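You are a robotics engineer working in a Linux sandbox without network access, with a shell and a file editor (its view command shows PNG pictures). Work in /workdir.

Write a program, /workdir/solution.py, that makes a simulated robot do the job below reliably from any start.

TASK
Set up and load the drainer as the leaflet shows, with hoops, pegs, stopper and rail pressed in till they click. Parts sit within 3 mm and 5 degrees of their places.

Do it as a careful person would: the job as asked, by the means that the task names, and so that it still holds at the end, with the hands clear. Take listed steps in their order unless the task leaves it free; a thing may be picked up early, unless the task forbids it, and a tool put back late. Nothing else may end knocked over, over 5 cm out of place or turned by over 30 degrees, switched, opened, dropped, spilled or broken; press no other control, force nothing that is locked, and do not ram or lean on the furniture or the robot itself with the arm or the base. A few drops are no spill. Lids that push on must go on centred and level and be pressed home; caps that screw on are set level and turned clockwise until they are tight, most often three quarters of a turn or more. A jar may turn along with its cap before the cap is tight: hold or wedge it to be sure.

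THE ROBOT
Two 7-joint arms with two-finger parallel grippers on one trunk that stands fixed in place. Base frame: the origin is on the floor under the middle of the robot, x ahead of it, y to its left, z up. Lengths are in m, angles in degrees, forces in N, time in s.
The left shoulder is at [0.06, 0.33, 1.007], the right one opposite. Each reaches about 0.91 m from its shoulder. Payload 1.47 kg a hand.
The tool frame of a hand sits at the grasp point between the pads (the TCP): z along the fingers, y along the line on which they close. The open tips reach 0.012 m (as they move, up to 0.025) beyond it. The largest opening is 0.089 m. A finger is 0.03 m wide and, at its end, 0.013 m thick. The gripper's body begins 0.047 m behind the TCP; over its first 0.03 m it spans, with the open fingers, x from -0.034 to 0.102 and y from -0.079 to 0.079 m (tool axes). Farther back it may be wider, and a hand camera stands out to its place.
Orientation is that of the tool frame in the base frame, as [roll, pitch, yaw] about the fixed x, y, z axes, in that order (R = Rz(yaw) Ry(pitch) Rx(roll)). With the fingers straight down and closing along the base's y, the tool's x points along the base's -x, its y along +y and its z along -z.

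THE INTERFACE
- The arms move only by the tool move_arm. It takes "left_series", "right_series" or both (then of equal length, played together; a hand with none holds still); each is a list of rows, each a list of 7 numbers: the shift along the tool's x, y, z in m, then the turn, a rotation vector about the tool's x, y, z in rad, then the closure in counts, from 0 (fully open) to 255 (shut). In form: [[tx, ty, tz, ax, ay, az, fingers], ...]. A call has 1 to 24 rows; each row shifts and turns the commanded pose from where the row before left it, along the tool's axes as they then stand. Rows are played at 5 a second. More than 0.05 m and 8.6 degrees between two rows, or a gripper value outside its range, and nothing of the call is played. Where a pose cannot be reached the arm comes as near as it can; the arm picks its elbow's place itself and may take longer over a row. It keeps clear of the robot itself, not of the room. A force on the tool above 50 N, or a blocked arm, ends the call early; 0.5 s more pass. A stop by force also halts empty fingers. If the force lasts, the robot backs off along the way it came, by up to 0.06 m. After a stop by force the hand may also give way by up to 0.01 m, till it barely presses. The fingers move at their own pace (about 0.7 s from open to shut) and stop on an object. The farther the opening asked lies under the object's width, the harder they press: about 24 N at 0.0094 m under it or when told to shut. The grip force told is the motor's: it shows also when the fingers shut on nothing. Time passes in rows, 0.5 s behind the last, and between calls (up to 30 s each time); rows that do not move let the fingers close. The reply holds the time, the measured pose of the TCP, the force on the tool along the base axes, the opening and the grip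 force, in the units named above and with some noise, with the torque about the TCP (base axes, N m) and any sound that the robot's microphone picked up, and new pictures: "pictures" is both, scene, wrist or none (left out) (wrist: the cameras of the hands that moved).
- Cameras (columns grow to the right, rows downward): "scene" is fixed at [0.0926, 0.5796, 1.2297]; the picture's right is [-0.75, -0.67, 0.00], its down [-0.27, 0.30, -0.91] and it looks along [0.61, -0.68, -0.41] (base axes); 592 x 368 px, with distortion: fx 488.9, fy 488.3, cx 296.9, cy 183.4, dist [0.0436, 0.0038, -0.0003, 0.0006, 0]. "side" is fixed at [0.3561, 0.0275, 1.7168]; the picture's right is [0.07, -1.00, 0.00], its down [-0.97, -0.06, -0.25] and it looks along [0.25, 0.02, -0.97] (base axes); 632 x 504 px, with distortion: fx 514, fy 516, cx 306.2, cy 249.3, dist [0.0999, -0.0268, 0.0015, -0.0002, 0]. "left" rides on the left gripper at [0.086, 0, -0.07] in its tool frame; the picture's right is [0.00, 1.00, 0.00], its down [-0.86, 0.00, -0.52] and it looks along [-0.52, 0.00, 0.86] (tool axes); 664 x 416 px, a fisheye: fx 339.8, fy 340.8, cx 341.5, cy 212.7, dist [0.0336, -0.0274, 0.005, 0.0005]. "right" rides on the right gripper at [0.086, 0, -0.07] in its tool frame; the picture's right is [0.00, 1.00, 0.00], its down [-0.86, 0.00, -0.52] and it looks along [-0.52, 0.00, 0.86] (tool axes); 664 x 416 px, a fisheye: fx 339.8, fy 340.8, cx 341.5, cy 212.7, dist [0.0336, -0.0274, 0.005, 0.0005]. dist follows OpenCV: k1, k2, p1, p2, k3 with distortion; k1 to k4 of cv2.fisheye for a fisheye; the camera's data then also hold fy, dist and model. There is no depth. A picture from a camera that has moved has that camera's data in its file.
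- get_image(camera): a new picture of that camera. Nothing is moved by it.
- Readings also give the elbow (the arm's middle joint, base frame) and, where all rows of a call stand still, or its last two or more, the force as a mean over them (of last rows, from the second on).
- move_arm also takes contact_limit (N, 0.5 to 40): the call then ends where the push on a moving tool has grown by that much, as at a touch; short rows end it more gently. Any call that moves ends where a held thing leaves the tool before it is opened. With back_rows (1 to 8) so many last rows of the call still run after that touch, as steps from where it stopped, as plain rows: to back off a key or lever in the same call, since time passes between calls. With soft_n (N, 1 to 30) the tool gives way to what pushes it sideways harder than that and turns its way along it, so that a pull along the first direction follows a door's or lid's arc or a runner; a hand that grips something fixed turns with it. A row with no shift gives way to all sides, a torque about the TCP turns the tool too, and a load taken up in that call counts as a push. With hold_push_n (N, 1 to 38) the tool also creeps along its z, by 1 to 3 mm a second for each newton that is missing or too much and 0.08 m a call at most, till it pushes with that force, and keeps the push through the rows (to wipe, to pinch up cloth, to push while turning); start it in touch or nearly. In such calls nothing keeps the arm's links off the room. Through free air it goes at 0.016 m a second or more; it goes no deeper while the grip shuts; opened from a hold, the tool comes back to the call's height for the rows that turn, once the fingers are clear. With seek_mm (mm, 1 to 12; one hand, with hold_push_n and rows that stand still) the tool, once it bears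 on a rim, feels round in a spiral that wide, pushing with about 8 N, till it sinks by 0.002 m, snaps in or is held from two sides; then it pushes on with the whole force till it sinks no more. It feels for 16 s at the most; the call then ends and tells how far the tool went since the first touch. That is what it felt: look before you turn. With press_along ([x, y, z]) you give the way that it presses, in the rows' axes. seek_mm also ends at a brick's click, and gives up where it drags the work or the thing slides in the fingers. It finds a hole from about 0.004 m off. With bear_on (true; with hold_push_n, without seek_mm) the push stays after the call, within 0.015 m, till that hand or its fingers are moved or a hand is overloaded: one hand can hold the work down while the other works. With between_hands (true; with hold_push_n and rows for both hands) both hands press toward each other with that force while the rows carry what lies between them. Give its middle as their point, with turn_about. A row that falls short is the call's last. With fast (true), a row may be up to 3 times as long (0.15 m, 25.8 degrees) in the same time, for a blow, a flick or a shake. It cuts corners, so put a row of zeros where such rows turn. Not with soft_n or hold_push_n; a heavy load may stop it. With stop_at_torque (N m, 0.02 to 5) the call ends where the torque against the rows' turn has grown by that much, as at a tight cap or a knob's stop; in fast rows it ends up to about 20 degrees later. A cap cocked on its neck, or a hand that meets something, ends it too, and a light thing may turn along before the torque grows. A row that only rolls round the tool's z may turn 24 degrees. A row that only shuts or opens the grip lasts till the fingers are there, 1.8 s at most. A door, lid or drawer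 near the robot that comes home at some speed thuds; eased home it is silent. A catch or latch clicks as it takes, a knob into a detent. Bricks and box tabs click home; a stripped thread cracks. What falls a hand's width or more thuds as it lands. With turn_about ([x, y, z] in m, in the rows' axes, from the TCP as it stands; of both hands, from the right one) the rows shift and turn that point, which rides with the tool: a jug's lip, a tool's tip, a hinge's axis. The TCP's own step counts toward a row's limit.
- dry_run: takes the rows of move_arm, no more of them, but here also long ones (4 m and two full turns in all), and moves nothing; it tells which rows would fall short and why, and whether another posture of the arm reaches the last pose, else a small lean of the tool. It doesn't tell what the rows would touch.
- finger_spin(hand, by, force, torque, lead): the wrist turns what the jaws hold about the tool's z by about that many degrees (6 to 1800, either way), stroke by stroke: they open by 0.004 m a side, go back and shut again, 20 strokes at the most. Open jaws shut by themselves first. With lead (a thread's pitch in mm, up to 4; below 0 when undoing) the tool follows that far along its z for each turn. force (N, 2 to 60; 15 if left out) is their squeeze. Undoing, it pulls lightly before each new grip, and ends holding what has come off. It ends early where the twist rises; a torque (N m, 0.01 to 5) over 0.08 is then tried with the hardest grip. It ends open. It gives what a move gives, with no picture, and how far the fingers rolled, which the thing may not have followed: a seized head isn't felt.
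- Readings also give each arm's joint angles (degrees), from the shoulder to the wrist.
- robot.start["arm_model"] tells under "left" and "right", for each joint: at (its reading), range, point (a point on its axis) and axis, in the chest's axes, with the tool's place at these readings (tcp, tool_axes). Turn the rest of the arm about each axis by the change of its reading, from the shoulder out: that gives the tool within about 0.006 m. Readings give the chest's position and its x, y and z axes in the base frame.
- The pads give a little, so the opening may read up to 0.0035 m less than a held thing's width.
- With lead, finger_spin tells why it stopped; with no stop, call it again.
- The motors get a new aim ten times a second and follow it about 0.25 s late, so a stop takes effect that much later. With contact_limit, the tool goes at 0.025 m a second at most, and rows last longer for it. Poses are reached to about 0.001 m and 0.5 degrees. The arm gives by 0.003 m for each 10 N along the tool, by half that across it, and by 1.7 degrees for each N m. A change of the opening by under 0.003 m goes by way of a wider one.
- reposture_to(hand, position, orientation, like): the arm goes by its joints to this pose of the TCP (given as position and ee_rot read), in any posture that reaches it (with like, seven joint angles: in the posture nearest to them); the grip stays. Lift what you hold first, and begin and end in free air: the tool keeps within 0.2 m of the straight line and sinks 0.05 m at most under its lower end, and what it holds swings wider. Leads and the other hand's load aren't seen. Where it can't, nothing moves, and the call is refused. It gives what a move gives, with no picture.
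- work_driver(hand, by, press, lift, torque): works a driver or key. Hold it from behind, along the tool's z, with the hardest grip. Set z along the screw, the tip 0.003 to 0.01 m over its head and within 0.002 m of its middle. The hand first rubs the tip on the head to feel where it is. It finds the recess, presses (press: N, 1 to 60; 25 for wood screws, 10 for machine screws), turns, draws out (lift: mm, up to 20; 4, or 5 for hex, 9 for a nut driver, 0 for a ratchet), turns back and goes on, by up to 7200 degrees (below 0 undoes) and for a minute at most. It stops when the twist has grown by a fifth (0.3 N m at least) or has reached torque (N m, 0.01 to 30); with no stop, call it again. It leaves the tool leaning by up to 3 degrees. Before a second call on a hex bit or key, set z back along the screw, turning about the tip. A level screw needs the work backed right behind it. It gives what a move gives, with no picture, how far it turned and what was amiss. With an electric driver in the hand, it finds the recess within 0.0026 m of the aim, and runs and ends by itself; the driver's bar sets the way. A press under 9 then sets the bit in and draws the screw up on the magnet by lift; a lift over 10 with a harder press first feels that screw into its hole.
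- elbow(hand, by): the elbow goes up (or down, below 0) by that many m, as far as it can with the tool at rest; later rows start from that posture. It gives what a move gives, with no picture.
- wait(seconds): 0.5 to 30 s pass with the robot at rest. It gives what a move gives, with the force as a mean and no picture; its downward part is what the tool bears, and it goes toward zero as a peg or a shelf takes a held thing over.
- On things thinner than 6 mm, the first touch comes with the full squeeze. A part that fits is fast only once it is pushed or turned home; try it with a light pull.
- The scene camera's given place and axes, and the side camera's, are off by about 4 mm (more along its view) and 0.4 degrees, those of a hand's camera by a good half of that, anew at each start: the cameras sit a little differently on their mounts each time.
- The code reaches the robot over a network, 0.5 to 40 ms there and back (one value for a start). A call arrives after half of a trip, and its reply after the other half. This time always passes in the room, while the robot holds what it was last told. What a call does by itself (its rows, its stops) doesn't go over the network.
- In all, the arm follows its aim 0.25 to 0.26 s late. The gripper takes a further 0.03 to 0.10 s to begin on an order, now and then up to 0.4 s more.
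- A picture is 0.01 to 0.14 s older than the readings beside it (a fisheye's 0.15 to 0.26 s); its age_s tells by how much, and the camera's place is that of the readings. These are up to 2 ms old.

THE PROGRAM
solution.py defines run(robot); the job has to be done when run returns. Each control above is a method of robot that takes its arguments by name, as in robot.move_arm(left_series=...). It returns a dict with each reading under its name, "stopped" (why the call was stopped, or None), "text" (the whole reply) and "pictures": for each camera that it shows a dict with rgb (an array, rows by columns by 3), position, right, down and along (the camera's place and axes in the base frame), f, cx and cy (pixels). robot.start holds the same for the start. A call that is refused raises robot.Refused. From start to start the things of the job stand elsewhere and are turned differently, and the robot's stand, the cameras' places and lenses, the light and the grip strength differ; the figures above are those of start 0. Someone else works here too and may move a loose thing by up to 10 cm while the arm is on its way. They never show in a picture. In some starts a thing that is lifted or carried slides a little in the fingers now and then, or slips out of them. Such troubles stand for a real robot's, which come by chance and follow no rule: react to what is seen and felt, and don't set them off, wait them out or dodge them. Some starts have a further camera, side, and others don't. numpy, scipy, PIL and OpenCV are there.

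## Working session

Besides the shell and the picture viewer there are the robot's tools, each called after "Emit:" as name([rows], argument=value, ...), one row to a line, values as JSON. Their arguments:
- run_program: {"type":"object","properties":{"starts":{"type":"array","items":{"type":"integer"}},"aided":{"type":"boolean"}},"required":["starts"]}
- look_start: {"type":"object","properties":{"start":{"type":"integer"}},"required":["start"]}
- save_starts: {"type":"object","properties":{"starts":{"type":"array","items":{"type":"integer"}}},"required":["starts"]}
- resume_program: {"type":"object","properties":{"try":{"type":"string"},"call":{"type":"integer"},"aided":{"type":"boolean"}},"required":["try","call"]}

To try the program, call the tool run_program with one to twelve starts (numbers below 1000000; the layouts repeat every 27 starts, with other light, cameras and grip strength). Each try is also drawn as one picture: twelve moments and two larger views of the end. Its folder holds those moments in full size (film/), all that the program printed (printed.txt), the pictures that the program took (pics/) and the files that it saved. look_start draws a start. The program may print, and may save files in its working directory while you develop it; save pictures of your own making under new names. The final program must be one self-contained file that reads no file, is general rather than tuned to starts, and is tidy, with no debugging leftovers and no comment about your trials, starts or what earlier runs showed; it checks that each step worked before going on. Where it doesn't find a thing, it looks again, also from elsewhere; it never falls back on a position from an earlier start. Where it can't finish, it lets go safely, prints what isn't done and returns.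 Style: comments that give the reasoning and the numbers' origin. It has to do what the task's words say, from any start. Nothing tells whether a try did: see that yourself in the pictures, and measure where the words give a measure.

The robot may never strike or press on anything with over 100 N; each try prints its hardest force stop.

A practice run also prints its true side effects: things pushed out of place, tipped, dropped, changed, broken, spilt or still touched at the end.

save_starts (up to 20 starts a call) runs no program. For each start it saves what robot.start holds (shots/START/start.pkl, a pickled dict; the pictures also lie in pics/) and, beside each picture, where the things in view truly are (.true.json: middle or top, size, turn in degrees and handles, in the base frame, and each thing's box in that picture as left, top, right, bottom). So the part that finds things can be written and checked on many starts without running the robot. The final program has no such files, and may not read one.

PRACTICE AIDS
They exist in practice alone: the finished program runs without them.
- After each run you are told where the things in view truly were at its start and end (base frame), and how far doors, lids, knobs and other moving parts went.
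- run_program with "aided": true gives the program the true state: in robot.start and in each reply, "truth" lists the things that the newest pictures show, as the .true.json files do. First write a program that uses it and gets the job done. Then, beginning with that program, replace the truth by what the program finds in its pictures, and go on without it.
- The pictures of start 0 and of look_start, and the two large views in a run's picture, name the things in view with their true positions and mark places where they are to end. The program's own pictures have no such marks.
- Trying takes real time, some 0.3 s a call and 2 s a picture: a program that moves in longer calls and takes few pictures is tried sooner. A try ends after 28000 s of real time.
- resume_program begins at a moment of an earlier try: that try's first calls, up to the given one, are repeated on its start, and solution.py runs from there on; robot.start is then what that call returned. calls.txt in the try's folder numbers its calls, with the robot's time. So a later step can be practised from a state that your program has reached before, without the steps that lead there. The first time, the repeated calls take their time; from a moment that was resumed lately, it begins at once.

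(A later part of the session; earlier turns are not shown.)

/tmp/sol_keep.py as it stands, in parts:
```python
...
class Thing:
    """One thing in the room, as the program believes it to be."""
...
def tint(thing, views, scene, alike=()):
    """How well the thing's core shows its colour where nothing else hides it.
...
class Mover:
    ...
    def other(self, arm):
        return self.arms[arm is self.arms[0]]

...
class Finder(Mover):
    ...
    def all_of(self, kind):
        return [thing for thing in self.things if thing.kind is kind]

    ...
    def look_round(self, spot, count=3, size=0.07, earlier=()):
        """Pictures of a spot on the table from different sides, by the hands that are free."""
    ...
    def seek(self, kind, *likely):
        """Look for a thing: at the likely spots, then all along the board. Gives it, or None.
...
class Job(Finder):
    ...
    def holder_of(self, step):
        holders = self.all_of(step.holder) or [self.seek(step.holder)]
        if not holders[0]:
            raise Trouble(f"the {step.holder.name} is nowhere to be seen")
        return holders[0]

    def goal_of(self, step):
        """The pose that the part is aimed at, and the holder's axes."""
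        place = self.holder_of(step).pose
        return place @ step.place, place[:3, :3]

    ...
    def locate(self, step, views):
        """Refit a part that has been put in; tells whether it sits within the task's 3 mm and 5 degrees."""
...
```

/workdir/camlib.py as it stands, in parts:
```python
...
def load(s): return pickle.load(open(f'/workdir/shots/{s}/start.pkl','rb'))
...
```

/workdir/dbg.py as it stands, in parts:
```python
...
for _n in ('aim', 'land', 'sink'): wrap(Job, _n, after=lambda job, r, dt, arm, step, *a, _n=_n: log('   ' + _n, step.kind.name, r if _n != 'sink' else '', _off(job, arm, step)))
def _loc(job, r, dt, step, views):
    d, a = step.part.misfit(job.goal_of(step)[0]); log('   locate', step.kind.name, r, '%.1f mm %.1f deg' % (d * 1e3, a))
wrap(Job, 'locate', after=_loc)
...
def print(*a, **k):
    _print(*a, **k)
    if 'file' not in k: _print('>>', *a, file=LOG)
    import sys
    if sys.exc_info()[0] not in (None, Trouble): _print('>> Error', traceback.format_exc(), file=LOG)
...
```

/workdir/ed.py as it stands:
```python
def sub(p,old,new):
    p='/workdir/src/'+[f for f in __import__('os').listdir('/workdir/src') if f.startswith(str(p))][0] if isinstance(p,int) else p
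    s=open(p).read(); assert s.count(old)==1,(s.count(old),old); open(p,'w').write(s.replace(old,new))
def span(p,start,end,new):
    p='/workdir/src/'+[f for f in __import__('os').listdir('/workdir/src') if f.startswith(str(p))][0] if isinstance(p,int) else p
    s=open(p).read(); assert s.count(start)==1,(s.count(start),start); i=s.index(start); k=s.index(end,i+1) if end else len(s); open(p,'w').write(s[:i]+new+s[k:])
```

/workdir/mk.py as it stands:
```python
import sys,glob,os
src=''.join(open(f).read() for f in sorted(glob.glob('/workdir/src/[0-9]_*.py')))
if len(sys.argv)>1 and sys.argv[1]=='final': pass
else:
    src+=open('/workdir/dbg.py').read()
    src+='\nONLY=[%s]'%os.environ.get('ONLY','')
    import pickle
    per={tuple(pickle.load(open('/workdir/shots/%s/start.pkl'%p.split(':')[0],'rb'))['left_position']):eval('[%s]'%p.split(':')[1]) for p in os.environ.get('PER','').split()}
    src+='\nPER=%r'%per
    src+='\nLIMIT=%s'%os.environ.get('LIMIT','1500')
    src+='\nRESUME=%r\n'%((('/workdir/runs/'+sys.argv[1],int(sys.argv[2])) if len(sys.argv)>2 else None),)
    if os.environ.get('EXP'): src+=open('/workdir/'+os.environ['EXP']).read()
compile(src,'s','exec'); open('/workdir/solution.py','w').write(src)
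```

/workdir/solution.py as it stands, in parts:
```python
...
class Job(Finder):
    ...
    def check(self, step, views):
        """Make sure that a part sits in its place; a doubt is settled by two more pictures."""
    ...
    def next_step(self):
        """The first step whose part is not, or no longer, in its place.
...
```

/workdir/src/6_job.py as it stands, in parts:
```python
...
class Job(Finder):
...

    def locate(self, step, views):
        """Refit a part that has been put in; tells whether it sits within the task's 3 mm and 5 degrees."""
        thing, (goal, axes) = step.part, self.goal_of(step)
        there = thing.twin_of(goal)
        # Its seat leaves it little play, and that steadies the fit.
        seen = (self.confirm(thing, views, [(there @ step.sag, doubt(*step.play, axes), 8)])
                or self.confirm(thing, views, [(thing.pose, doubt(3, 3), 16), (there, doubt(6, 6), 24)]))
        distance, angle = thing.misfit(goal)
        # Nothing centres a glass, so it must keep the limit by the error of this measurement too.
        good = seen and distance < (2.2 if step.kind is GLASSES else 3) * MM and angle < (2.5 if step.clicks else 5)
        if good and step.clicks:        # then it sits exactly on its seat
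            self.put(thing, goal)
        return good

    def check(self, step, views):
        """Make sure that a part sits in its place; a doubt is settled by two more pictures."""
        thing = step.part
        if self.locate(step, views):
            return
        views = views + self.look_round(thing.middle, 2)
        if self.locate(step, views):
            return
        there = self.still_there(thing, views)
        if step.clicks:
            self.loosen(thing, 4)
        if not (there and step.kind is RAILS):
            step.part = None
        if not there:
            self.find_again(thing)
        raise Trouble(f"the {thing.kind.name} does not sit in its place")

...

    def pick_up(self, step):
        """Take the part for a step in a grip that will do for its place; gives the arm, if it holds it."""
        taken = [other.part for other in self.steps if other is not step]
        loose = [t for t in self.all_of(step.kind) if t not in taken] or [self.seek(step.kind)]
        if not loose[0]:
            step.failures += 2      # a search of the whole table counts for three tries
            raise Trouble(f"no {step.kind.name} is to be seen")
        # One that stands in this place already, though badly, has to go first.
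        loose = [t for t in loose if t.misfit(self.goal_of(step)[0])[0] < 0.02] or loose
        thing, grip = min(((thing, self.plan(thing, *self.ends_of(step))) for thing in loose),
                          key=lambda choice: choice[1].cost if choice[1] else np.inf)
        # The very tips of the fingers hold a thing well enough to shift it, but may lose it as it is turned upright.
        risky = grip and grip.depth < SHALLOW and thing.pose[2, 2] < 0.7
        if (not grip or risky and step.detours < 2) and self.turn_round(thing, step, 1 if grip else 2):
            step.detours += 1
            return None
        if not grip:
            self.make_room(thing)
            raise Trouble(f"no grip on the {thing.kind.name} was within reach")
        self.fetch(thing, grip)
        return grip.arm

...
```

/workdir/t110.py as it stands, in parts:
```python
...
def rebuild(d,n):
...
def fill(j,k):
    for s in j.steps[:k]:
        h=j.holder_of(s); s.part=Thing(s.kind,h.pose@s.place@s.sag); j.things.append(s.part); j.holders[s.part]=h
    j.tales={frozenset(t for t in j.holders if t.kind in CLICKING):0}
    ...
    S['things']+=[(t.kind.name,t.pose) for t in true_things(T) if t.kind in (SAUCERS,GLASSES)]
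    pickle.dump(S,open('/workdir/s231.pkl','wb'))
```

```bash
cd /workdir && cp -r src src_bak_v4 && python3 - <<'E'
from ed import *
sub(6,'''    def pick_up(self, step):
        """Take the part for a step in a grip that will do for its place; gives the arm, if it holds it."""
        taken = [other.part for other in self.steps if other is not step]
        loose = [t for t in self.all_of(step.kind) if t not in taken] or [self.seek(step.kind)]
        if not loose[0]:
''','''    def find_in_place(self, step):
        """Look for a missing part in its own place, where too little may show for a search; tells whether it is there.

        The divider gets there unseen if its cup is rehung. In the cup's shade its tint is half the usual.
        """
        part = Thing(step.kind, self.goal_of(step)[0])
        views = self.look_round(part.middle)
        if self.locate(step, part, views) and tint(part, views, self.things) > 0.12:
            self.things.append(part)
            step.part, self.holders[part] = part, self.holder_of(step)
        return part in self.things

    def pick_up(self, step):
        """Take the part for a step in a grip that will do for its place; gives the arm, if it holds it."""
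        taken = [other.part for other in self.steps if other is not step]
        loose = [t for t in self.all_of(step.kind) if t not in taken]
        if not loose and self.find_in_place(step):
            return None
        loose = loose or [self.seek(step.kind)]
        if not loose[0]:
''')
sub(6,'''    def locate(self, step, views):
        """Refit a part that has been put in; tells whether it sits within the task's 3 mm and 5 degrees."""
        thing, (goal, axes) = step.part, self.goal_of(step)
''','''    def locate(self, step, thing, views):
        """Refit a part that has been put in; tells whether it sits within the task's 3 mm and 5 degrees."""
        goal, axes = self.goal_of(step)
''')
sub(6,'''        if self.locate(step, views):
            return
        views = views + self.look_round(thing.middle, 2)
        if self.locate(step, views):''','''        if self.locate(step, thing, views):
            return
        views = views + self.look_round(thing.middle, 2)
        if self.locate(step, thing, views):''')
sub('/workdir/dbg.py','''def _loc(job, r, dt, step, views):
    d, a = step.part.misfit''','''def _loc(job, r, dt, step, thing, views):
    d, a = thing.misfit''')
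import pickle,os,shutil
os.makedirs('runs/s231',exist_ok=True); shutil.copy('shots/231/start.pkl','runs/s231/start.pkl')
S=pickle.load(open('s231.pkl','rb')); S['arms'][1]['closure']=112; pickle.dump(S,open('runs/s231/state325.pkl','wb'))
E
grep -n "locate" src/*.py sim.py; awk 'length>120' src/*.py; LIMIT=740 python3 mk.py s231 325
```

```text
src/6_job.py:444:    def locate(self, step, thing, views):
src/6_job.py:461:        if self.locate(step, thing, views):
src/6_job.py:464:        if self.locate(step, thing, views):
src/6_job.py:644:        if self.locate(step, part, views) and tint(part, views, self.things) > 0.12:
```

Emit:
resume_program(try="066_start231", call=325, aided=true)

```text
start 231: the program ran to its end; ended at 743 s after 26 calls; force stops 0; side effects: none; picture: runs/068_start231/film.png
truly, at the start (base frame, m): drainer base middle [0.701, 0.045, 0.767], turned -90.0 degrees; hooked cutlery cup middle [0.76, -0.234, 0.796], turned 34.0 degrees; cup divider middle [0.601, -0.261, 0.756], turned -58.0 degrees; saucer middle [0.716, 0.241, 0.813], turned -90.0 degrees; saucer middle [0.716, 0.306, 0.813], turned -90.0 degrees; amber tea glass middle [0.571, 0.235, 0.788], turned -90.0 degrees; amber tea glass middle [0.571, 0.325, 0.788], turned -90.0 degrees; saucer hoop middle [0.561, 0.155, 0.791], turned -90.0 degrees; saucer hoop middle [0.561, 0.11, 0.791], turned -90.0 degrees; saucer hoop middle [0.561, 0.065, 0.791], turned -90.0 degrees; orange peg middle [0.561, 0.015, 0.781], turned -90.0 degrees; orange peg middle [0.561, -0.03, 0.781], turned -90.0 degrees; black drain stopper middle [0.631, -0.145, 0.764], turned 9.0 degrees; steel rail middle [0.711, -0.14, 0.812], turned -90.0 degrees; brown parts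 board middle [0.656, 0.045, 0.778], turned -90.0 degrees
truly, at the end (base frame, m): drainer base middle [0.702, 0.045, 0.767], turned -90.0 degrees; hooked cutlery cup middle [0.717, -0.051, 0.831], turned -90.0 degrees; cup divider middle [0.601, -0.004, 0.756], turned 12.0 degrees; saucer middle [0.716, 0.241, 0.813], turned -90.0 degrees; saucer middle [0.716, 0.306, 0.813], turned -90.0 degrees; amber tea glass middle [0.571, 0.235, 0.788], turned -90.0 degrees; amber tea glass middle [0.571, 0.325, 0.788], turned -90.0 degrees; saucer hoop middle [0.702, 0.095, 0.799], turned -89.0 degrees; saucer hoop middle [0.702, 0.125, 0.799], turned -90.0 degrees; saucer hoop middle [0.702, 0.155, 0.799], turned -90.0 degrees; orange peg middle [0.667, 0.037, 0.789], turned -89.0 degrees; orange peg middle [0.737, 0.037, 0.789], turned -60.0 degrees; black drain stopper middle [0.649, -0.03, 0.772], turned 38.0 degrees; steel rail middle [0.716, -0.072, 0.82], turned -90.0 degrees; brown parts board middle [0.656, 0.045, 0.778], turned -90.0 degrees; drainer leaflet middle [0.899, 0.045, 0.873], turned -90.0 degrees
```

```bash
cd /workdir && cp final_v4.py solution.py && cut -c1-230 runs/068_start231/log.txt | head -70; ls runs/068_start231/pics | grep png | tr '\n' ' '; head -5 runs/068_start231/calls.txt; tail -2 runs/068_start231/calls.txt
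```

```text
== step 6 rail call 325 t0
  #326 t661 r n5  p[660.6 -72.6 963.5] e[-0.2 -0.1  1. ] a[ 0.3 -0.1  0.1] F[0 0 1] w49.9  
  #327 t662 r n1  p[660.7 -72.6 963.6] e[-0.1 -0.1  1.1] a[ 0.3 -0.1  0.1] F[ 1  0 -1] w49.9  
      fit base match 0.84 tint 0.78 n[110] moved [-0.   1.9 -0. ] 0.2deg err[-0.6  1.6 -0.4] tilt 0.0/0 cpu 0.9
  #328 t664 r n2  p[660.7 -72.6 963.5] e[-0.1 -0.1  1. ] a[ 0.3 -0.1  0.1] F[0 0 1] w88.9  
  #329 t670 l n20  p[ 420.1  420.9 1050.4] e[0.1 0.9 0.3] a[-0.1  0.1 -0.2] F[0 0 0] w88.4  
  #330 t673 r n12  p[673.   65.2 917.8] e[-1.7 -0.2  0.1] a[ 0.  -0.1  0. ] F[0 0 1] w88.9  
  #331 t674 r n1  p[673.   65.  917.8] e[-1.7 -0.4  0.1] a[ 0.  -0.1 -0.1] F[0 0 1] w88.9  
  #332 t680 r n16  p[553.6  57.8 917.1] e[-1.3 -0.1  0.9] a[ 0.3 -0.3 -0. ] F[0 0 0] w88.9  
  #333 t681 r n1  p[553.6  57.9 917.1] e[-1.3  0.   0.9] a[ 0.3 -0.3 -0. ] F[ 0  0 -1] w88.9  
      fit base match 0.75 tint 0.64 n[109, 147, 117] moved [0.4 1.  0.1] 0.0deg err[-0.1  0.7 -0.3] tilt 0.0/0 cpu 0.8
  #334 t687 r n24 c3.0 p[592.3  10.9 908.8] e[-0.6 -0.4  1.1] a[-0. -0. -0.] F[0 1 0] w88.9  
  #335 t692 r n24 c3.0 p[629.6 -35.  899.5] e[-1.3  0.2  0.2] a[0.1 0.2 0.2] F[0 0 0] w88.9  
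  #336 t697 r n19 c3.0 p[660.8 -72.1 893.8] e[-0.2 -0.1  1.3] a[ 0.3 -0.3  0. ] F[0 1 1] w88.9  
  #337 t698 r n2  p[660.5 -72.3 893.1] e[-0.5 -0.3  0.6] a[ 0.3 -0.3  0. ] F[0 0 0] w4.7  
  #338 t700 r n12 c13 p[660.  -71.6 891.7]  F[-3 -2  1] w5.3 TOUCH6 heard: snap
   suspects {'p0': 4.3, 'p1': 4.4, 's0': 4.1, 'r0': 0.0}
   tales [('h0 h1 h2 p0 p1 r0 s0', 0.0)] 1
   press True
  #339 t702 r n2  p[660.1 -71.7 891.6] e[ 0.1 -0.1 -0.1] a[0.3 0.4 0. ] F[ 0  0 -1] w12.0  
  #340 t703 r n5  p[661.1 -72.4 961. ] e[ 1.1 -0.4 -0.6] a[ 0.2  0.5 -0. ] F[ 0  1 -1] w12.0  
== review
  #341 t705 r n2  p[661.1 -71.9 961.5] e[ 1.1  0.1 -0.1] a[ 0.2  0.5 -0. ] F[0 0 0] w88.7  
  #342 t709 r n12  p[674.9  65.3 917.5] e[-0.  -0.6 -0.3] a[0.  0.6 0.1] F[ 0 -1  1] w88.7  
  #343 t710 r n1  p[674.9  65.2 917.5] e[-0.  -0.7 -0.3] a[0.  0.6 0. ] F[0 0 0] w88.7  
  #344 t715 r n16  p[555.7  57.9 917.1] e[ 0.6 -0.4  0.9] a[-0.1  0.3 -0.1] F[0 0 1] w88.7  
  #345 t716 r n1  p[555.7  57.9 916.9] e[ 0.6 -0.4  0.7] a[-0.1  0.3 -0.1] F[0 0 0] w88.7  
  #346 t724 r n24  p[ 421.3 -421.3 1052.3] e[ 1.3 -1.3  2.3] a[0.1 0.5 0.1] F[ 1 -1  0] w88.7  
  #347 t728 l n16  p[639.2  38.  910.4] e[ 0.  -1.2  0.1] a[-0.2  0.   0. ] F[0 1 0] w88.4  
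  #348 t728 l n1  p[639.2  38.3 910.6] e[ 0.  -0.9  0.3] a[-0.2 -0.   0. ] F[ 0 -1  0] w88.4  
      fit base match 0.66 tint 0.63 n[147, 118, 133] moved [-0.   0.3  0.1] 0.1deg err[-1.4  0.4 -0.2] tilt 0.0/0 cpu 0.8
      fit rail match 0.57 tint 0.25 n[16, 21, 13] moved [-0.  -0.   0.4] 0.3deg err[-0.1  0.3  0.1] tilt 0.4/0 cpu 0.2
   locate rail True 0.0 mm 0.0 deg
      fit cup match 0.68 tint 0.80 n[25, 30, 43] moved [ 1.1  0.4 -0.4] 0.7deg err[-0.1  0.1 -0.7] tilt 2.2/2 cpu 0.2
   locate cup True 1.3 mm 2.2 deg
      NOFIT divider match 0.24 tint 0.00 n[6, 9] moved [-0.  0. -0.] 0.0deg err[115.9 -41.   83.6] tilt 2.2/87 cpu 0.1
      NOFIT divider match 0.24 tint 0.00 n[6, 9] moved [0. 0. 0.] 0.0deg err[115.9 -41.   83.6] tilt 2.2/87 cpu 0.1
   locate divider False 0.0 mm 0.0 deg
  #349 t734 l n6  p[643.1 -30.1 902.7] e[-2.  -1.2 -1.2] a[-0.1 -0.  -0.4] F[0 0 1] w88.4  
  #350 t735 l n1  p[642.9 -30.3 902.8] e[-2.2 -1.4 -1.1] a[-0.1 -0.  -0.4] F[ 0 -1  0] w88.4  
  #351 t743 l n24  p[586.3 -44.2 845.5] e[-2.1  0.1  1.6] a[-0.1  0.1 -0. ] F[0 0 0] w88.4  
ENOUGH
>> Error Traceback (most recent call last):
  File "solution.py", line 2412, in run
    try: _run(Spy(robot))
         ~~~~^^^^^^^^^^^^
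  File "solution.py", line 2278, in run
    stage()
    ~~~~~^^
  File "solution.py", line 2248, in work
    self.do(step)
    ~~~~~~~^^^^^^
  File "solution.py", line 2339, in new
    t0 = time.process_time(); r = old(s, *a, **k)
                                  ~~~^^^^^^^^^^^^
  File "solution.py", line 2145, in do
    self.reseat(step)
    ~~~~~~~~~~~^^^^^^
  File "solution.py", line 2026, in reseat
    self.review()
    ~~~~~~~~~~~^^
  File "solution.py", line 2339, in new
    t0 = time.process_time(); r = old(s, *a, **k)
                                  ~~~^^^^^^^^^^^^
  File "solution.py", line 1927, in review
    self.check(step, views)
    ~~~~~~~~~~^^^^^^^^^^^^^
  File "solution.py", line 1909, in check
    views = views + self.look_round(thing.middle, 2)
                    ~~~~~~~~~~~~~~~^^^^^^^^^^^^^^^^^
368_right.png 370_right.png 374_right.png 376_right.png 387_right.png 389_right.png 392_left.png 395_left.png 1 3.0 s move_arm
2 4.6 s reposture_to
3 6.8 s move_arm
4 7.5 s move_arm
5 11.5 s move_arm
350 735.1 s move_arm
351 743.1 s move_arm
```

```bash
cd /workdir && diff src_bak_v4/6_job.py src/6_job.py; sed -n '1,60p' runs/066_start231/calls.txt | awk '{printf "%s:%s%s ", $1,$2,($4=="move_arm"?"":"("$4")")}'
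```

```text
444c444
<     def locate(self, step, views):
---
>     def locate(self, step, thing, views):
446c446
<         thing, (goal, axes) = step.part, self.goal_of(step)
---
>         goal, axes = self.goal_of(step)
461c461
<         if self.locate(step, views):
---
>         if self.locate(step, thing, views):
464c464
<         if self.locate(step, views):
---
>         if self.locate(step, thing, views):
636a637,648
>     def find_in_place(self, step):
>         """Look for a missing part in its own place, where too little may show for a search; tells whether it is there.
> 
>         The divider gets there unseen if its cup is rehung. In the cup's shade its tint is half the usual.
>         """
>         part = Thing(step.kind, self.goal_of(step)[0])
>         views = self.look_round(part.middle)
>         if self.locate(step, part, views) and tint(part, views, self.things) > 0.12:
>             self.things.append(part)
>             step.part, self.holders[part] = part, self.holder_of(step)
>         return part in self.things
> 
640c652,655
<         loose = [t for t in self.all_of(step.kind) if t not in taken] or [self.seek(step.kind)]
---
>         loose = [t for t in self.all_of(step.kind) if t not in taken]
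>         if not loose and self.find_in_place(step):
>             return None
>         loose = loose or [self.seek(step.kind)]
1:3.0 2:4.6(reposture_to) 3:6.8 4:7.5 5:11.4 6:12.2 7:16.8 8:19.9(reposture_to) 9:22.5 10:23.3 11:26.9 12:27.6 13:30.3 14:32.4(reposture_to) 15:34.6 16:35.3 17:39.1 18:39.9 19:44.5 20:47.7(reposture_to) 21:50.3 22:51.0 23:54.8 24:55.5 25:88.9 26:89.6 27:92.4 28:93.9 29:94.8 30:95.6 31:96.3 32:97.5 33:98.6 34:102.4 35:106.8 36:107.5 37:109.1 38:109.9 39:110.6 40:111.4 41:112.1 42:114.3 43:117.9 44:119.5 45:120.6 46:122.3 47:123.1 48:129.5 49:133.5 50:134.8 51:135.6 52:138.4 53:140.0 54:140.8 55:141.5 56:142.3 57:143.9 58:145.1 59:147.8 60:152.1(reposture_to) 
```

```bash
cd /workdir && export OMP_NUM_THREADS=1 OPENBLAS_NUM_THREADS=1 && python3 - <<'E'
from ed import *
sub(6,"The divider gets there unseen if its cup is rehung. In the cup's shade its tint is half the usual.","The divider gets there unseen if its cup is rehung. The cup's shade halves its tint; an empty cup has none.")
E
cat > t111.py <<'E'
from t110 import *
j,view,names=rebuild('/workdir/runs/066_start231',231); fill(j,8); s=j.steps[8]
j.seek=lambda *a:None
for label,group in [('out',['326_left','337_left','337_right']),('in',['586_right','588_right','590_right'])]:
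    j.look_round=lambda *a,**k:[view(x) for x in group]
    try: r=j.pick_up(s)
    except Trouble as e: r=e
    print(label,r,'| part',s.part is not None,'| next',j.next_step().kind.name)
j.check(s,j.look_round()); print('check ok')
E
timeout 100 python3 t111.py; awk 'length>120' src/*.py; python3 mk.py final && cp solution.py final_v5.py && diff final_v4.py solution.py | head -60; grep -n -E "open\(|pickle|truth" solution.py
```

```text
out no divider is to be seen | part False | next divider
in None | part True | next saucer
check ok
1890c1890
<     def locate(self, step, views):
---
>     def locate(self, step, thing, views):
1892c1892
<         thing, (goal, axes) = step.part, self.goal_of(step)
---
>         goal, axes = self.goal_of(step)
1907c1907
<         if self.locate(step, views):
---
>         if self.locate(step, thing, views):
1910c1910
<         if self.locate(step, views):
---
>         if self.locate(step, thing, views):
2082a2083,2094
>     def find_in_place(self, step):
>         """Look for a missing part in its own place, where too little may show for a search; tells whether it is there.
> 
>         The divider gets there unseen if its cup is rehung. The cup's shade halves its tint; an empty cup has none.
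>         """
>         part = Thing(step.kind, self.goal_of(step)[0])
>         views = self.look_round(part.middle)
>         if self.locate(step, part, views) and tint(part, views, self.things) > 0.12:
>             self.things.append(part)
>             step.part, self.holders[part] = part, self.holder_of(step)
>         return part in self.things
> 
2086c2098,2101
<         loose = [t for t in self.all_of(step.kind) if t not in taken] or [self.seek(step.kind)]
---
>         loose = [t for t in self.all_of(step.kind) if t not in taken]
>         if not loose and self.find_in_place(step):
>             return None
>         loose = loose or [self.seek(step.kind)]
1528:        """Its holders stand in a row, so a fit may settle beside the truth: it is tried shifted along the row too."""
```

Emit:
run_program(starts=[258,240,241,242,243])

```text
start 258: the program ran to its end; ended at 734 s after 366 calls; force stops 0; side effects: none; picture: runs/069_start258/film.png
truly, at the start (base frame, m): drainer base middle [0.701, 0.045, 0.767], turned -90.0 degrees; hooked cutlery cup middle [0.76, -0.234, 0.796], turned 34.0 degrees; cup divider middle [0.601, -0.261, 0.756], turned -58.0 degrees; saucer middle [0.716, 0.241, 0.813], turned -90.0 degrees; saucer middle [0.716, 0.306, 0.813], turned -90.0 degrees; amber tea glass middle [0.571, 0.235, 0.788], turned -90.0 degrees; amber tea glass middle [0.571, 0.325, 0.788], turned -90.0 degrees; saucer hoop middle [0.561, 0.155, 0.791], turned -90.0 degrees; saucer hoop middle [0.561, 0.11, 0.791], turned -90.0 degrees; saucer hoop middle [0.561, 0.065, 0.791], turned -90.0 degrees; orange peg middle [0.561, 0.015, 0.781], turned -90.0 degrees; orange peg middle [0.561, -0.03, 0.781], turned -90.0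 degrees; black drain stopper middle [0.631, -0.145, 0.764], turned 9.0 degrees; steel rail middle [0.711, -0.14, 0.812], turned -90.0 degrees; brown parts board middle [0.656, 0.045, 0.778], turned -90.0 degrees; red checked tea towel middle [0.69, 0.538, 0.759]
truly, at the end (base frame, m): drainer base middle [0.701, 0.045, 0.767], turned -90.0 degrees; hooked cutlery cup middle [0.716, -0.051, 0.831], turned -90.0 degrees; cup divider middle [0.715, -0.046, 0.841], turned 90.0 degrees; saucer middle [0.701, 0.141, 0.833], turned -92.0 degrees; saucer middle [0.701, 0.111, 0.833], turned -90.0 degrees; amber tea glass middle [0.735, 0.036, 0.796], turned -90.0 degrees; amber tea glass middle [0.667, 0.036, 0.796], turned -121.0 degrees; saucer hoop middle [0.701, 0.095, 0.799], turned -90.0 degrees; saucer hoop middle [0.701, 0.125, 0.799], turned -90.0 degrees; saucer hoop middle [0.701, 0.155, 0.799], turned -90.0 degrees; orange peg middle [0.666, 0.037, 0.789], turned -89.0 degrees; orange peg middle [0.736, 0.037, 0.789], turned -57.0 degrees; black drain stopper middle [0.649, -0.03, 0.772], turned 37.0 degrees; steel rail middle [0.715, -0.072, 0.82], turned -90.0 degrees; red checked tea towel middle [0.69, 0.538, 0.759]; yellow dish cloth middle [0.746, -0.414, 0.762]
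The drainer is set up and loaded.

start 240: the program ran to its end; ended at 869 s after 439 calls; force stops 0; side effects: none; picture: runs/069_start240/film.png
truly, at the start (base frame, m): drainer base middle [0.701, -0.005, 0.767], turned -90.0 degrees; hooked cutlery cup middle [0.71, -0.289, 0.796], turned -63.0 degrees; cup divider middle [0.621, -0.288, 0.756], turned 60.0 degrees; saucer middle [0.716, 0.191, 0.813], turned -90.0 degrees; saucer middle [0.716, 0.256, 0.813], turned -90.0 degrees; amber tea glass middle [0.571, 0.185, 0.788], turned -90.0 degrees; amber tea glass middle [0.571, 0.275, 0.788], turned -90.0 degrees; saucer hoop middle [0.561, 0.105, 0.791], turned -90.0 degrees; saucer hoop middle [0.561, 0.06, 0.791], turned -90.0 degrees; saucer hoop middle [0.561, 0.015, 0.791], turned -90.0 degrees; orange peg middle [0.561, -0.035, 0.781], turned -90.0 degrees; orange peg middle [0.561, -0.08, 0.781], turned -90.0 degrees; black drain stopper middle [0.613, -0.202, 0.764], turned 63.0 degrees; steel rail middle [0.711, -0.19, 0.812], turned -90.0 degrees; brown parts board middle [0.656, -0.005, 0.778], turned -90.0 degrees; yellow dish cloth middle [0.746, -0.464, 0.762]
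truly, at the end (base frame, m): drainer base middle [0.701, -0.005, 0.767], turned -90.0 degrees; hooked cutlery cup middle [0.715, -0.101, 0.831], turned -90.0 degrees; cup divider middle [0.716, -0.094, 0.841], turned 90.0 degrees; saucer middle [0.701, 0.091, 0.833], turned -10.0 degrees; saucer middle [0.701, 0.062, 0.833], turned -7.0 degrees; amber tea glass middle [0.737, -0.013, 0.796], turned -105.0 degrees; amber tea glass middle [0.667, -0.014, 0.796], turned -105.0 degrees; saucer hoop middle [0.701, 0.045, 0.799], turned -90.0 degrees; saucer hoop middle [0.701, 0.075, 0.799], turned -90.0 degrees; saucer hoop middle [0.701, 0.105, 0.799], turned -90.0 degrees; orange peg middle [0.666, -0.013, 0.789], turned -90.0 degrees; orange peg middle [0.736, -0.013, 0.789], turned -60.0 degrees; black drain stopper middle [0.649, -0.08, 0.772], turned 93.0 degrees; steel rail middle [0.716, -0.122, 0.82], turned -90.0 degrees; red checked tea towel middle [0.69, 0.488, 0.759]; yellow dish cloth middle [0.746, -0.464, 0.762]
cup: the cup has unclicked a part
divider: a part has come unclicked
The drainer is set up and loaded.

start 241: the program ran to its end; ended at 1625 s after 628 calls; force stops 0; side effects: drainer glass1 broken; picture: runs/069_start241/film.png
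truly, at the start (base frame, m): drainer base middle [0.701, -0.005, 0.767], turned -90.0 degrees; hooked cutlery cup middle [0.746, -0.27, 0.796], turned 22.0 degrees; cup divider middle [0.57, -0.193, 0.756], turned 108.0 degrees; saucer middle [0.716, 0.191, 0.813], turned -90.0 degrees; saucer middle [0.716, 0.256, 0.813], turned -90.0 degrees; amber tea glass middle [0.571, 0.185, 0.788], turned -90.0 degrees; amber tea glass middle [0.571, 0.275, 0.788], turned -90.0 degrees; saucer hoop middle [0.561, 0.105, 0.791], turned -90.0 degrees; saucer hoop middle [0.561, 0.06, 0.791], turned -90.0 degrees; saucer hoop middle [0.561, 0.015, 0.791], turned -90.0 degrees; orange peg middle [0.561, -0.035, 0.781], turned -90.0 degrees; orange peg middle [0.561, -0.08, 0.781], turned -90.0 degrees; black drain stopper middle [0.64, -0.279, 0.764], turned -112.0 degrees; steel rail middle [0.711, -0.19, 0.812], turned -90.0 degrees; brown parts board middle [0.656, -0.005, 0.778], turned -90.0 degrees
truly, at the end (base frame, m): drainer base middle [0.701, -0.005, 0.767], turned -90.0 degrees; hooked cutlery cup middle [0.715, -0.101, 0.831], turned -90.0 degrees; cup divider middle [0.714, -0.095, 0.841], turned 90.0 degrees; saucer middle [0.701, 0.092, 0.833], turned -13.0 degrees; saucer middle [0.702, 0.062, 0.833], turned -16.0 degrees; amber tea glass middle [0.737, -0.013, 0.796], turned -105.0 degrees; amber tea glass middle [9.035, 8.809, -59.997], turned -75.0 degrees; saucer hoop middle [0.701, 0.045, 0.799], turned -90.0 degrees; saucer hoop middle [0.701, 0.075, 0.799], turned -90.0 degrees; saucer hoop middle [0.701, 0.105, 0.799], turned -90.0 degrees; orange peg middle [0.666, -0.013, 0.789], turned -90.0 degrees; orange peg middle [0.736, -0.013, 0.789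], turned -59.0 degrees; black drain stopper middle [0.649, -0.08, 0.772], turned -81.0 degrees; steel rail middle [0.716, -0.122, 0.82], turned -90.0 degrees; red checked tea towel middle [0.69, 0.488, 0.759]; yellow dish cloth middle [0.746, -0.464, 0.762]
divider: the divider has unclicked a part
glass: the glass does not sit in its place
glass: the glass has left the left hand
glass: no glass is to be seen
glass: no glass is to be seen
glass: no glass is to be seen
Not done: glass

start 242: the program ran to its end; ended at 689 s after 355 calls; force stops 0; side effects: none; picture: runs/069_start242/film.png
truly, at the start (base frame, m): drainer base middle [0.701, -0.005, 0.767], turned -90.0 degrees; hooked cutlery cup middle [0.667, -0.292, 0.796], turned -127.0 degrees; cup divider middle [0.548, -0.273, 0.756], turned 16.0 degrees; saucer middle [0.716, 0.191, 0.813], turned -90.0 degrees; saucer middle [0.716, 0.256, 0.813], turned -90.0 degrees; amber tea glass middle [0.571, 0.185, 0.788], turned -90.0 degrees; amber tea glass middle [0.571, 0.275, 0.788], turned -90.0 degrees; saucer hoop middle [0.561, 0.105, 0.791], turned -90.0 degrees; saucer hoop middle [0.561, 0.06, 0.791], turned -90.0 degrees; saucer hoop middle [0.561, 0.015, 0.791], turned -90.0 degrees; orange peg middle [0.561, -0.035, 0.781], turned -90.0 degrees; orange peg middle [0.561, -0.08, 0.781], turned -90.0 degrees; black drain stopper middle [0.526, -0.209, 0.764], turned 28.0 degrees; steel rail middle [0.711, -0.19, 0.812], turned -90.0 degrees; brown parts board middle [0.656, -0.005, 0.778], turned -90.0 degrees
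truly, at the end (base frame, m): drainer base middle [0.701, -0.005, 0.767], turned -90.0 degrees; hooked cutlery cup middle [0.716, -0.101, 0.831], turned -89.0 degrees; cup divider middle [0.716, -0.095, 0.841], turned 90.0 degrees; saucer middle [0.701, 0.092, 0.833], turned -10.0 degrees; saucer middle [0.701, 0.062, 0.833], turned -11.0 degrees; amber tea glass middle [0.736, -0.013, 0.796], turned -120.0 degrees; amber tea glass middle [0.666, -0.013, 0.796], turned -119.0 degrees; saucer hoop middle [0.701, 0.045, 0.799], turned -90.0 degrees; saucer hoop middle [0.701, 0.075, 0.799], turned -90.0 degrees; saucer hoop middle [0.701, 0.105, 0.799], turned -90.0 degrees; orange peg middle [0.666, -0.013, 0.789], turned -90.0 degrees; orange peg middle [0.736, -0.013, 0.789], turned -60.0 degrees; black drain stopper middle [0.649, -0.08, 0.772], turned 29.0 degrees; steel rail middle [0.716, -0.122, 0.82], turned -89.0 degrees; red checked tea towel middle [0.69, 0.488, 0.759]; yellow dish cloth middle [0.746, -0.464, 0.762]
The drainer is set up and loaded.

start 243: the program ran to its end; ended at 1624 s after 697 calls; force stops 0; side effects: none; picture: runs/069_start243/film.png
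truly, at the start (base frame, m): drainer base middle [0.701, -0.005, 0.767], turned -90.0 degrees; hooked cutlery cup middle [0.711, -0.283, 0.796], turned 17.0 degrees; cup divider middle [0.593, -0.141, 0.756], turned 25.0 degrees; saucer middle [0.716, 0.191, 0.813], turned -90.0 degrees; saucer middle [0.716, 0.256, 0.813], turned -90.0 degrees; amber tea glass middle [0.571, 0.185, 0.788], turned -90.0 degrees; amber tea glass middle [0.571, 0.275, 0.788], turned -90.0 degrees; saucer hoop middle [0.561, 0.105, 0.791], turned -90.0 degrees; saucer hoop middle [0.561, 0.06, 0.791], turned -90.0 degrees; saucer hoop middle [0.561, 0.015, 0.791], turned -90.0 degrees; orange peg middle [0.561, -0.035, 0.781], turned -90.0 degrees; orange peg middle [0.561, -0.08, 0.781], turned -90.0 degrees; black drain stopper middle [0.607, -0.322, 0.764], turned 60.0 degrees; steel rail middle [0.711, -0.19, 0.812], turned -90.0 degrees; brown parts board middle [0.656, -0.005, 0.778], turned -90.0 degrees
truly, at the end (base frame, m): drainer base middle [0.7, -0.006, 0.767], turned -90.0 degrees; hooked cutlery cup middle [0.656, -0.266, 0.796], turned -120.0 degrees; cup divider middle [0.658, -0.261, 0.805], turned 60.0 degrees; saucer middle [0.716, 0.191, 0.813], turned -90.0 degrees; saucer middle [0.716, 0.256, 0.813], turned -90.0 degrees; amber tea glass middle [0.571, 0.185, 0.788], turned -90.0 degrees; amber tea glass middle [0.571, 0.275, 0.788], turned -90.0 degrees; saucer hoop middle [0.7, 0.044, 0.799], turned -90.0 degrees; saucer hoop middle [0.7, 0.074, 0.799], turned -90.0 degrees; saucer hoop middle [0.7, 0.104, 0.799], turned -90.0 degrees; orange peg middle [0.665, -0.014, 0.789], turned -89.0 degrees; orange peg middle [0.735, -0.013, 0.789], turned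 -56.0 degrees; black drain stopper middle [0.648, -0.081, 0.772], turned 90.0 degrees; steel rail middle [0.709, -0.076, 0.777], turned 96.0 degrees; red checked tea towel middle [0.69, 0.488, 0.759]; yellow dish cloth middle [0.746, -0.464, 0.762]
cup: the cup has unclicked a part
divider: the divider has unclicked a part
divider: a part has come unclicked
rail: the rail will not click where it stands
rail: the divider was not where it had been
rail: the rail has shifted
rail: the rail was not where it had been
rail: no grip on the rail was within reach
rail: no grip on the rail was within reach
rail: no grip on the rail was within reach
rail: no grip on the rail was within reach
rail: no grip on the rail was within reach
rail: no grip on the rail was within reach
Not done: rail, cup, divider, saucer, saucer, glass, glass
```

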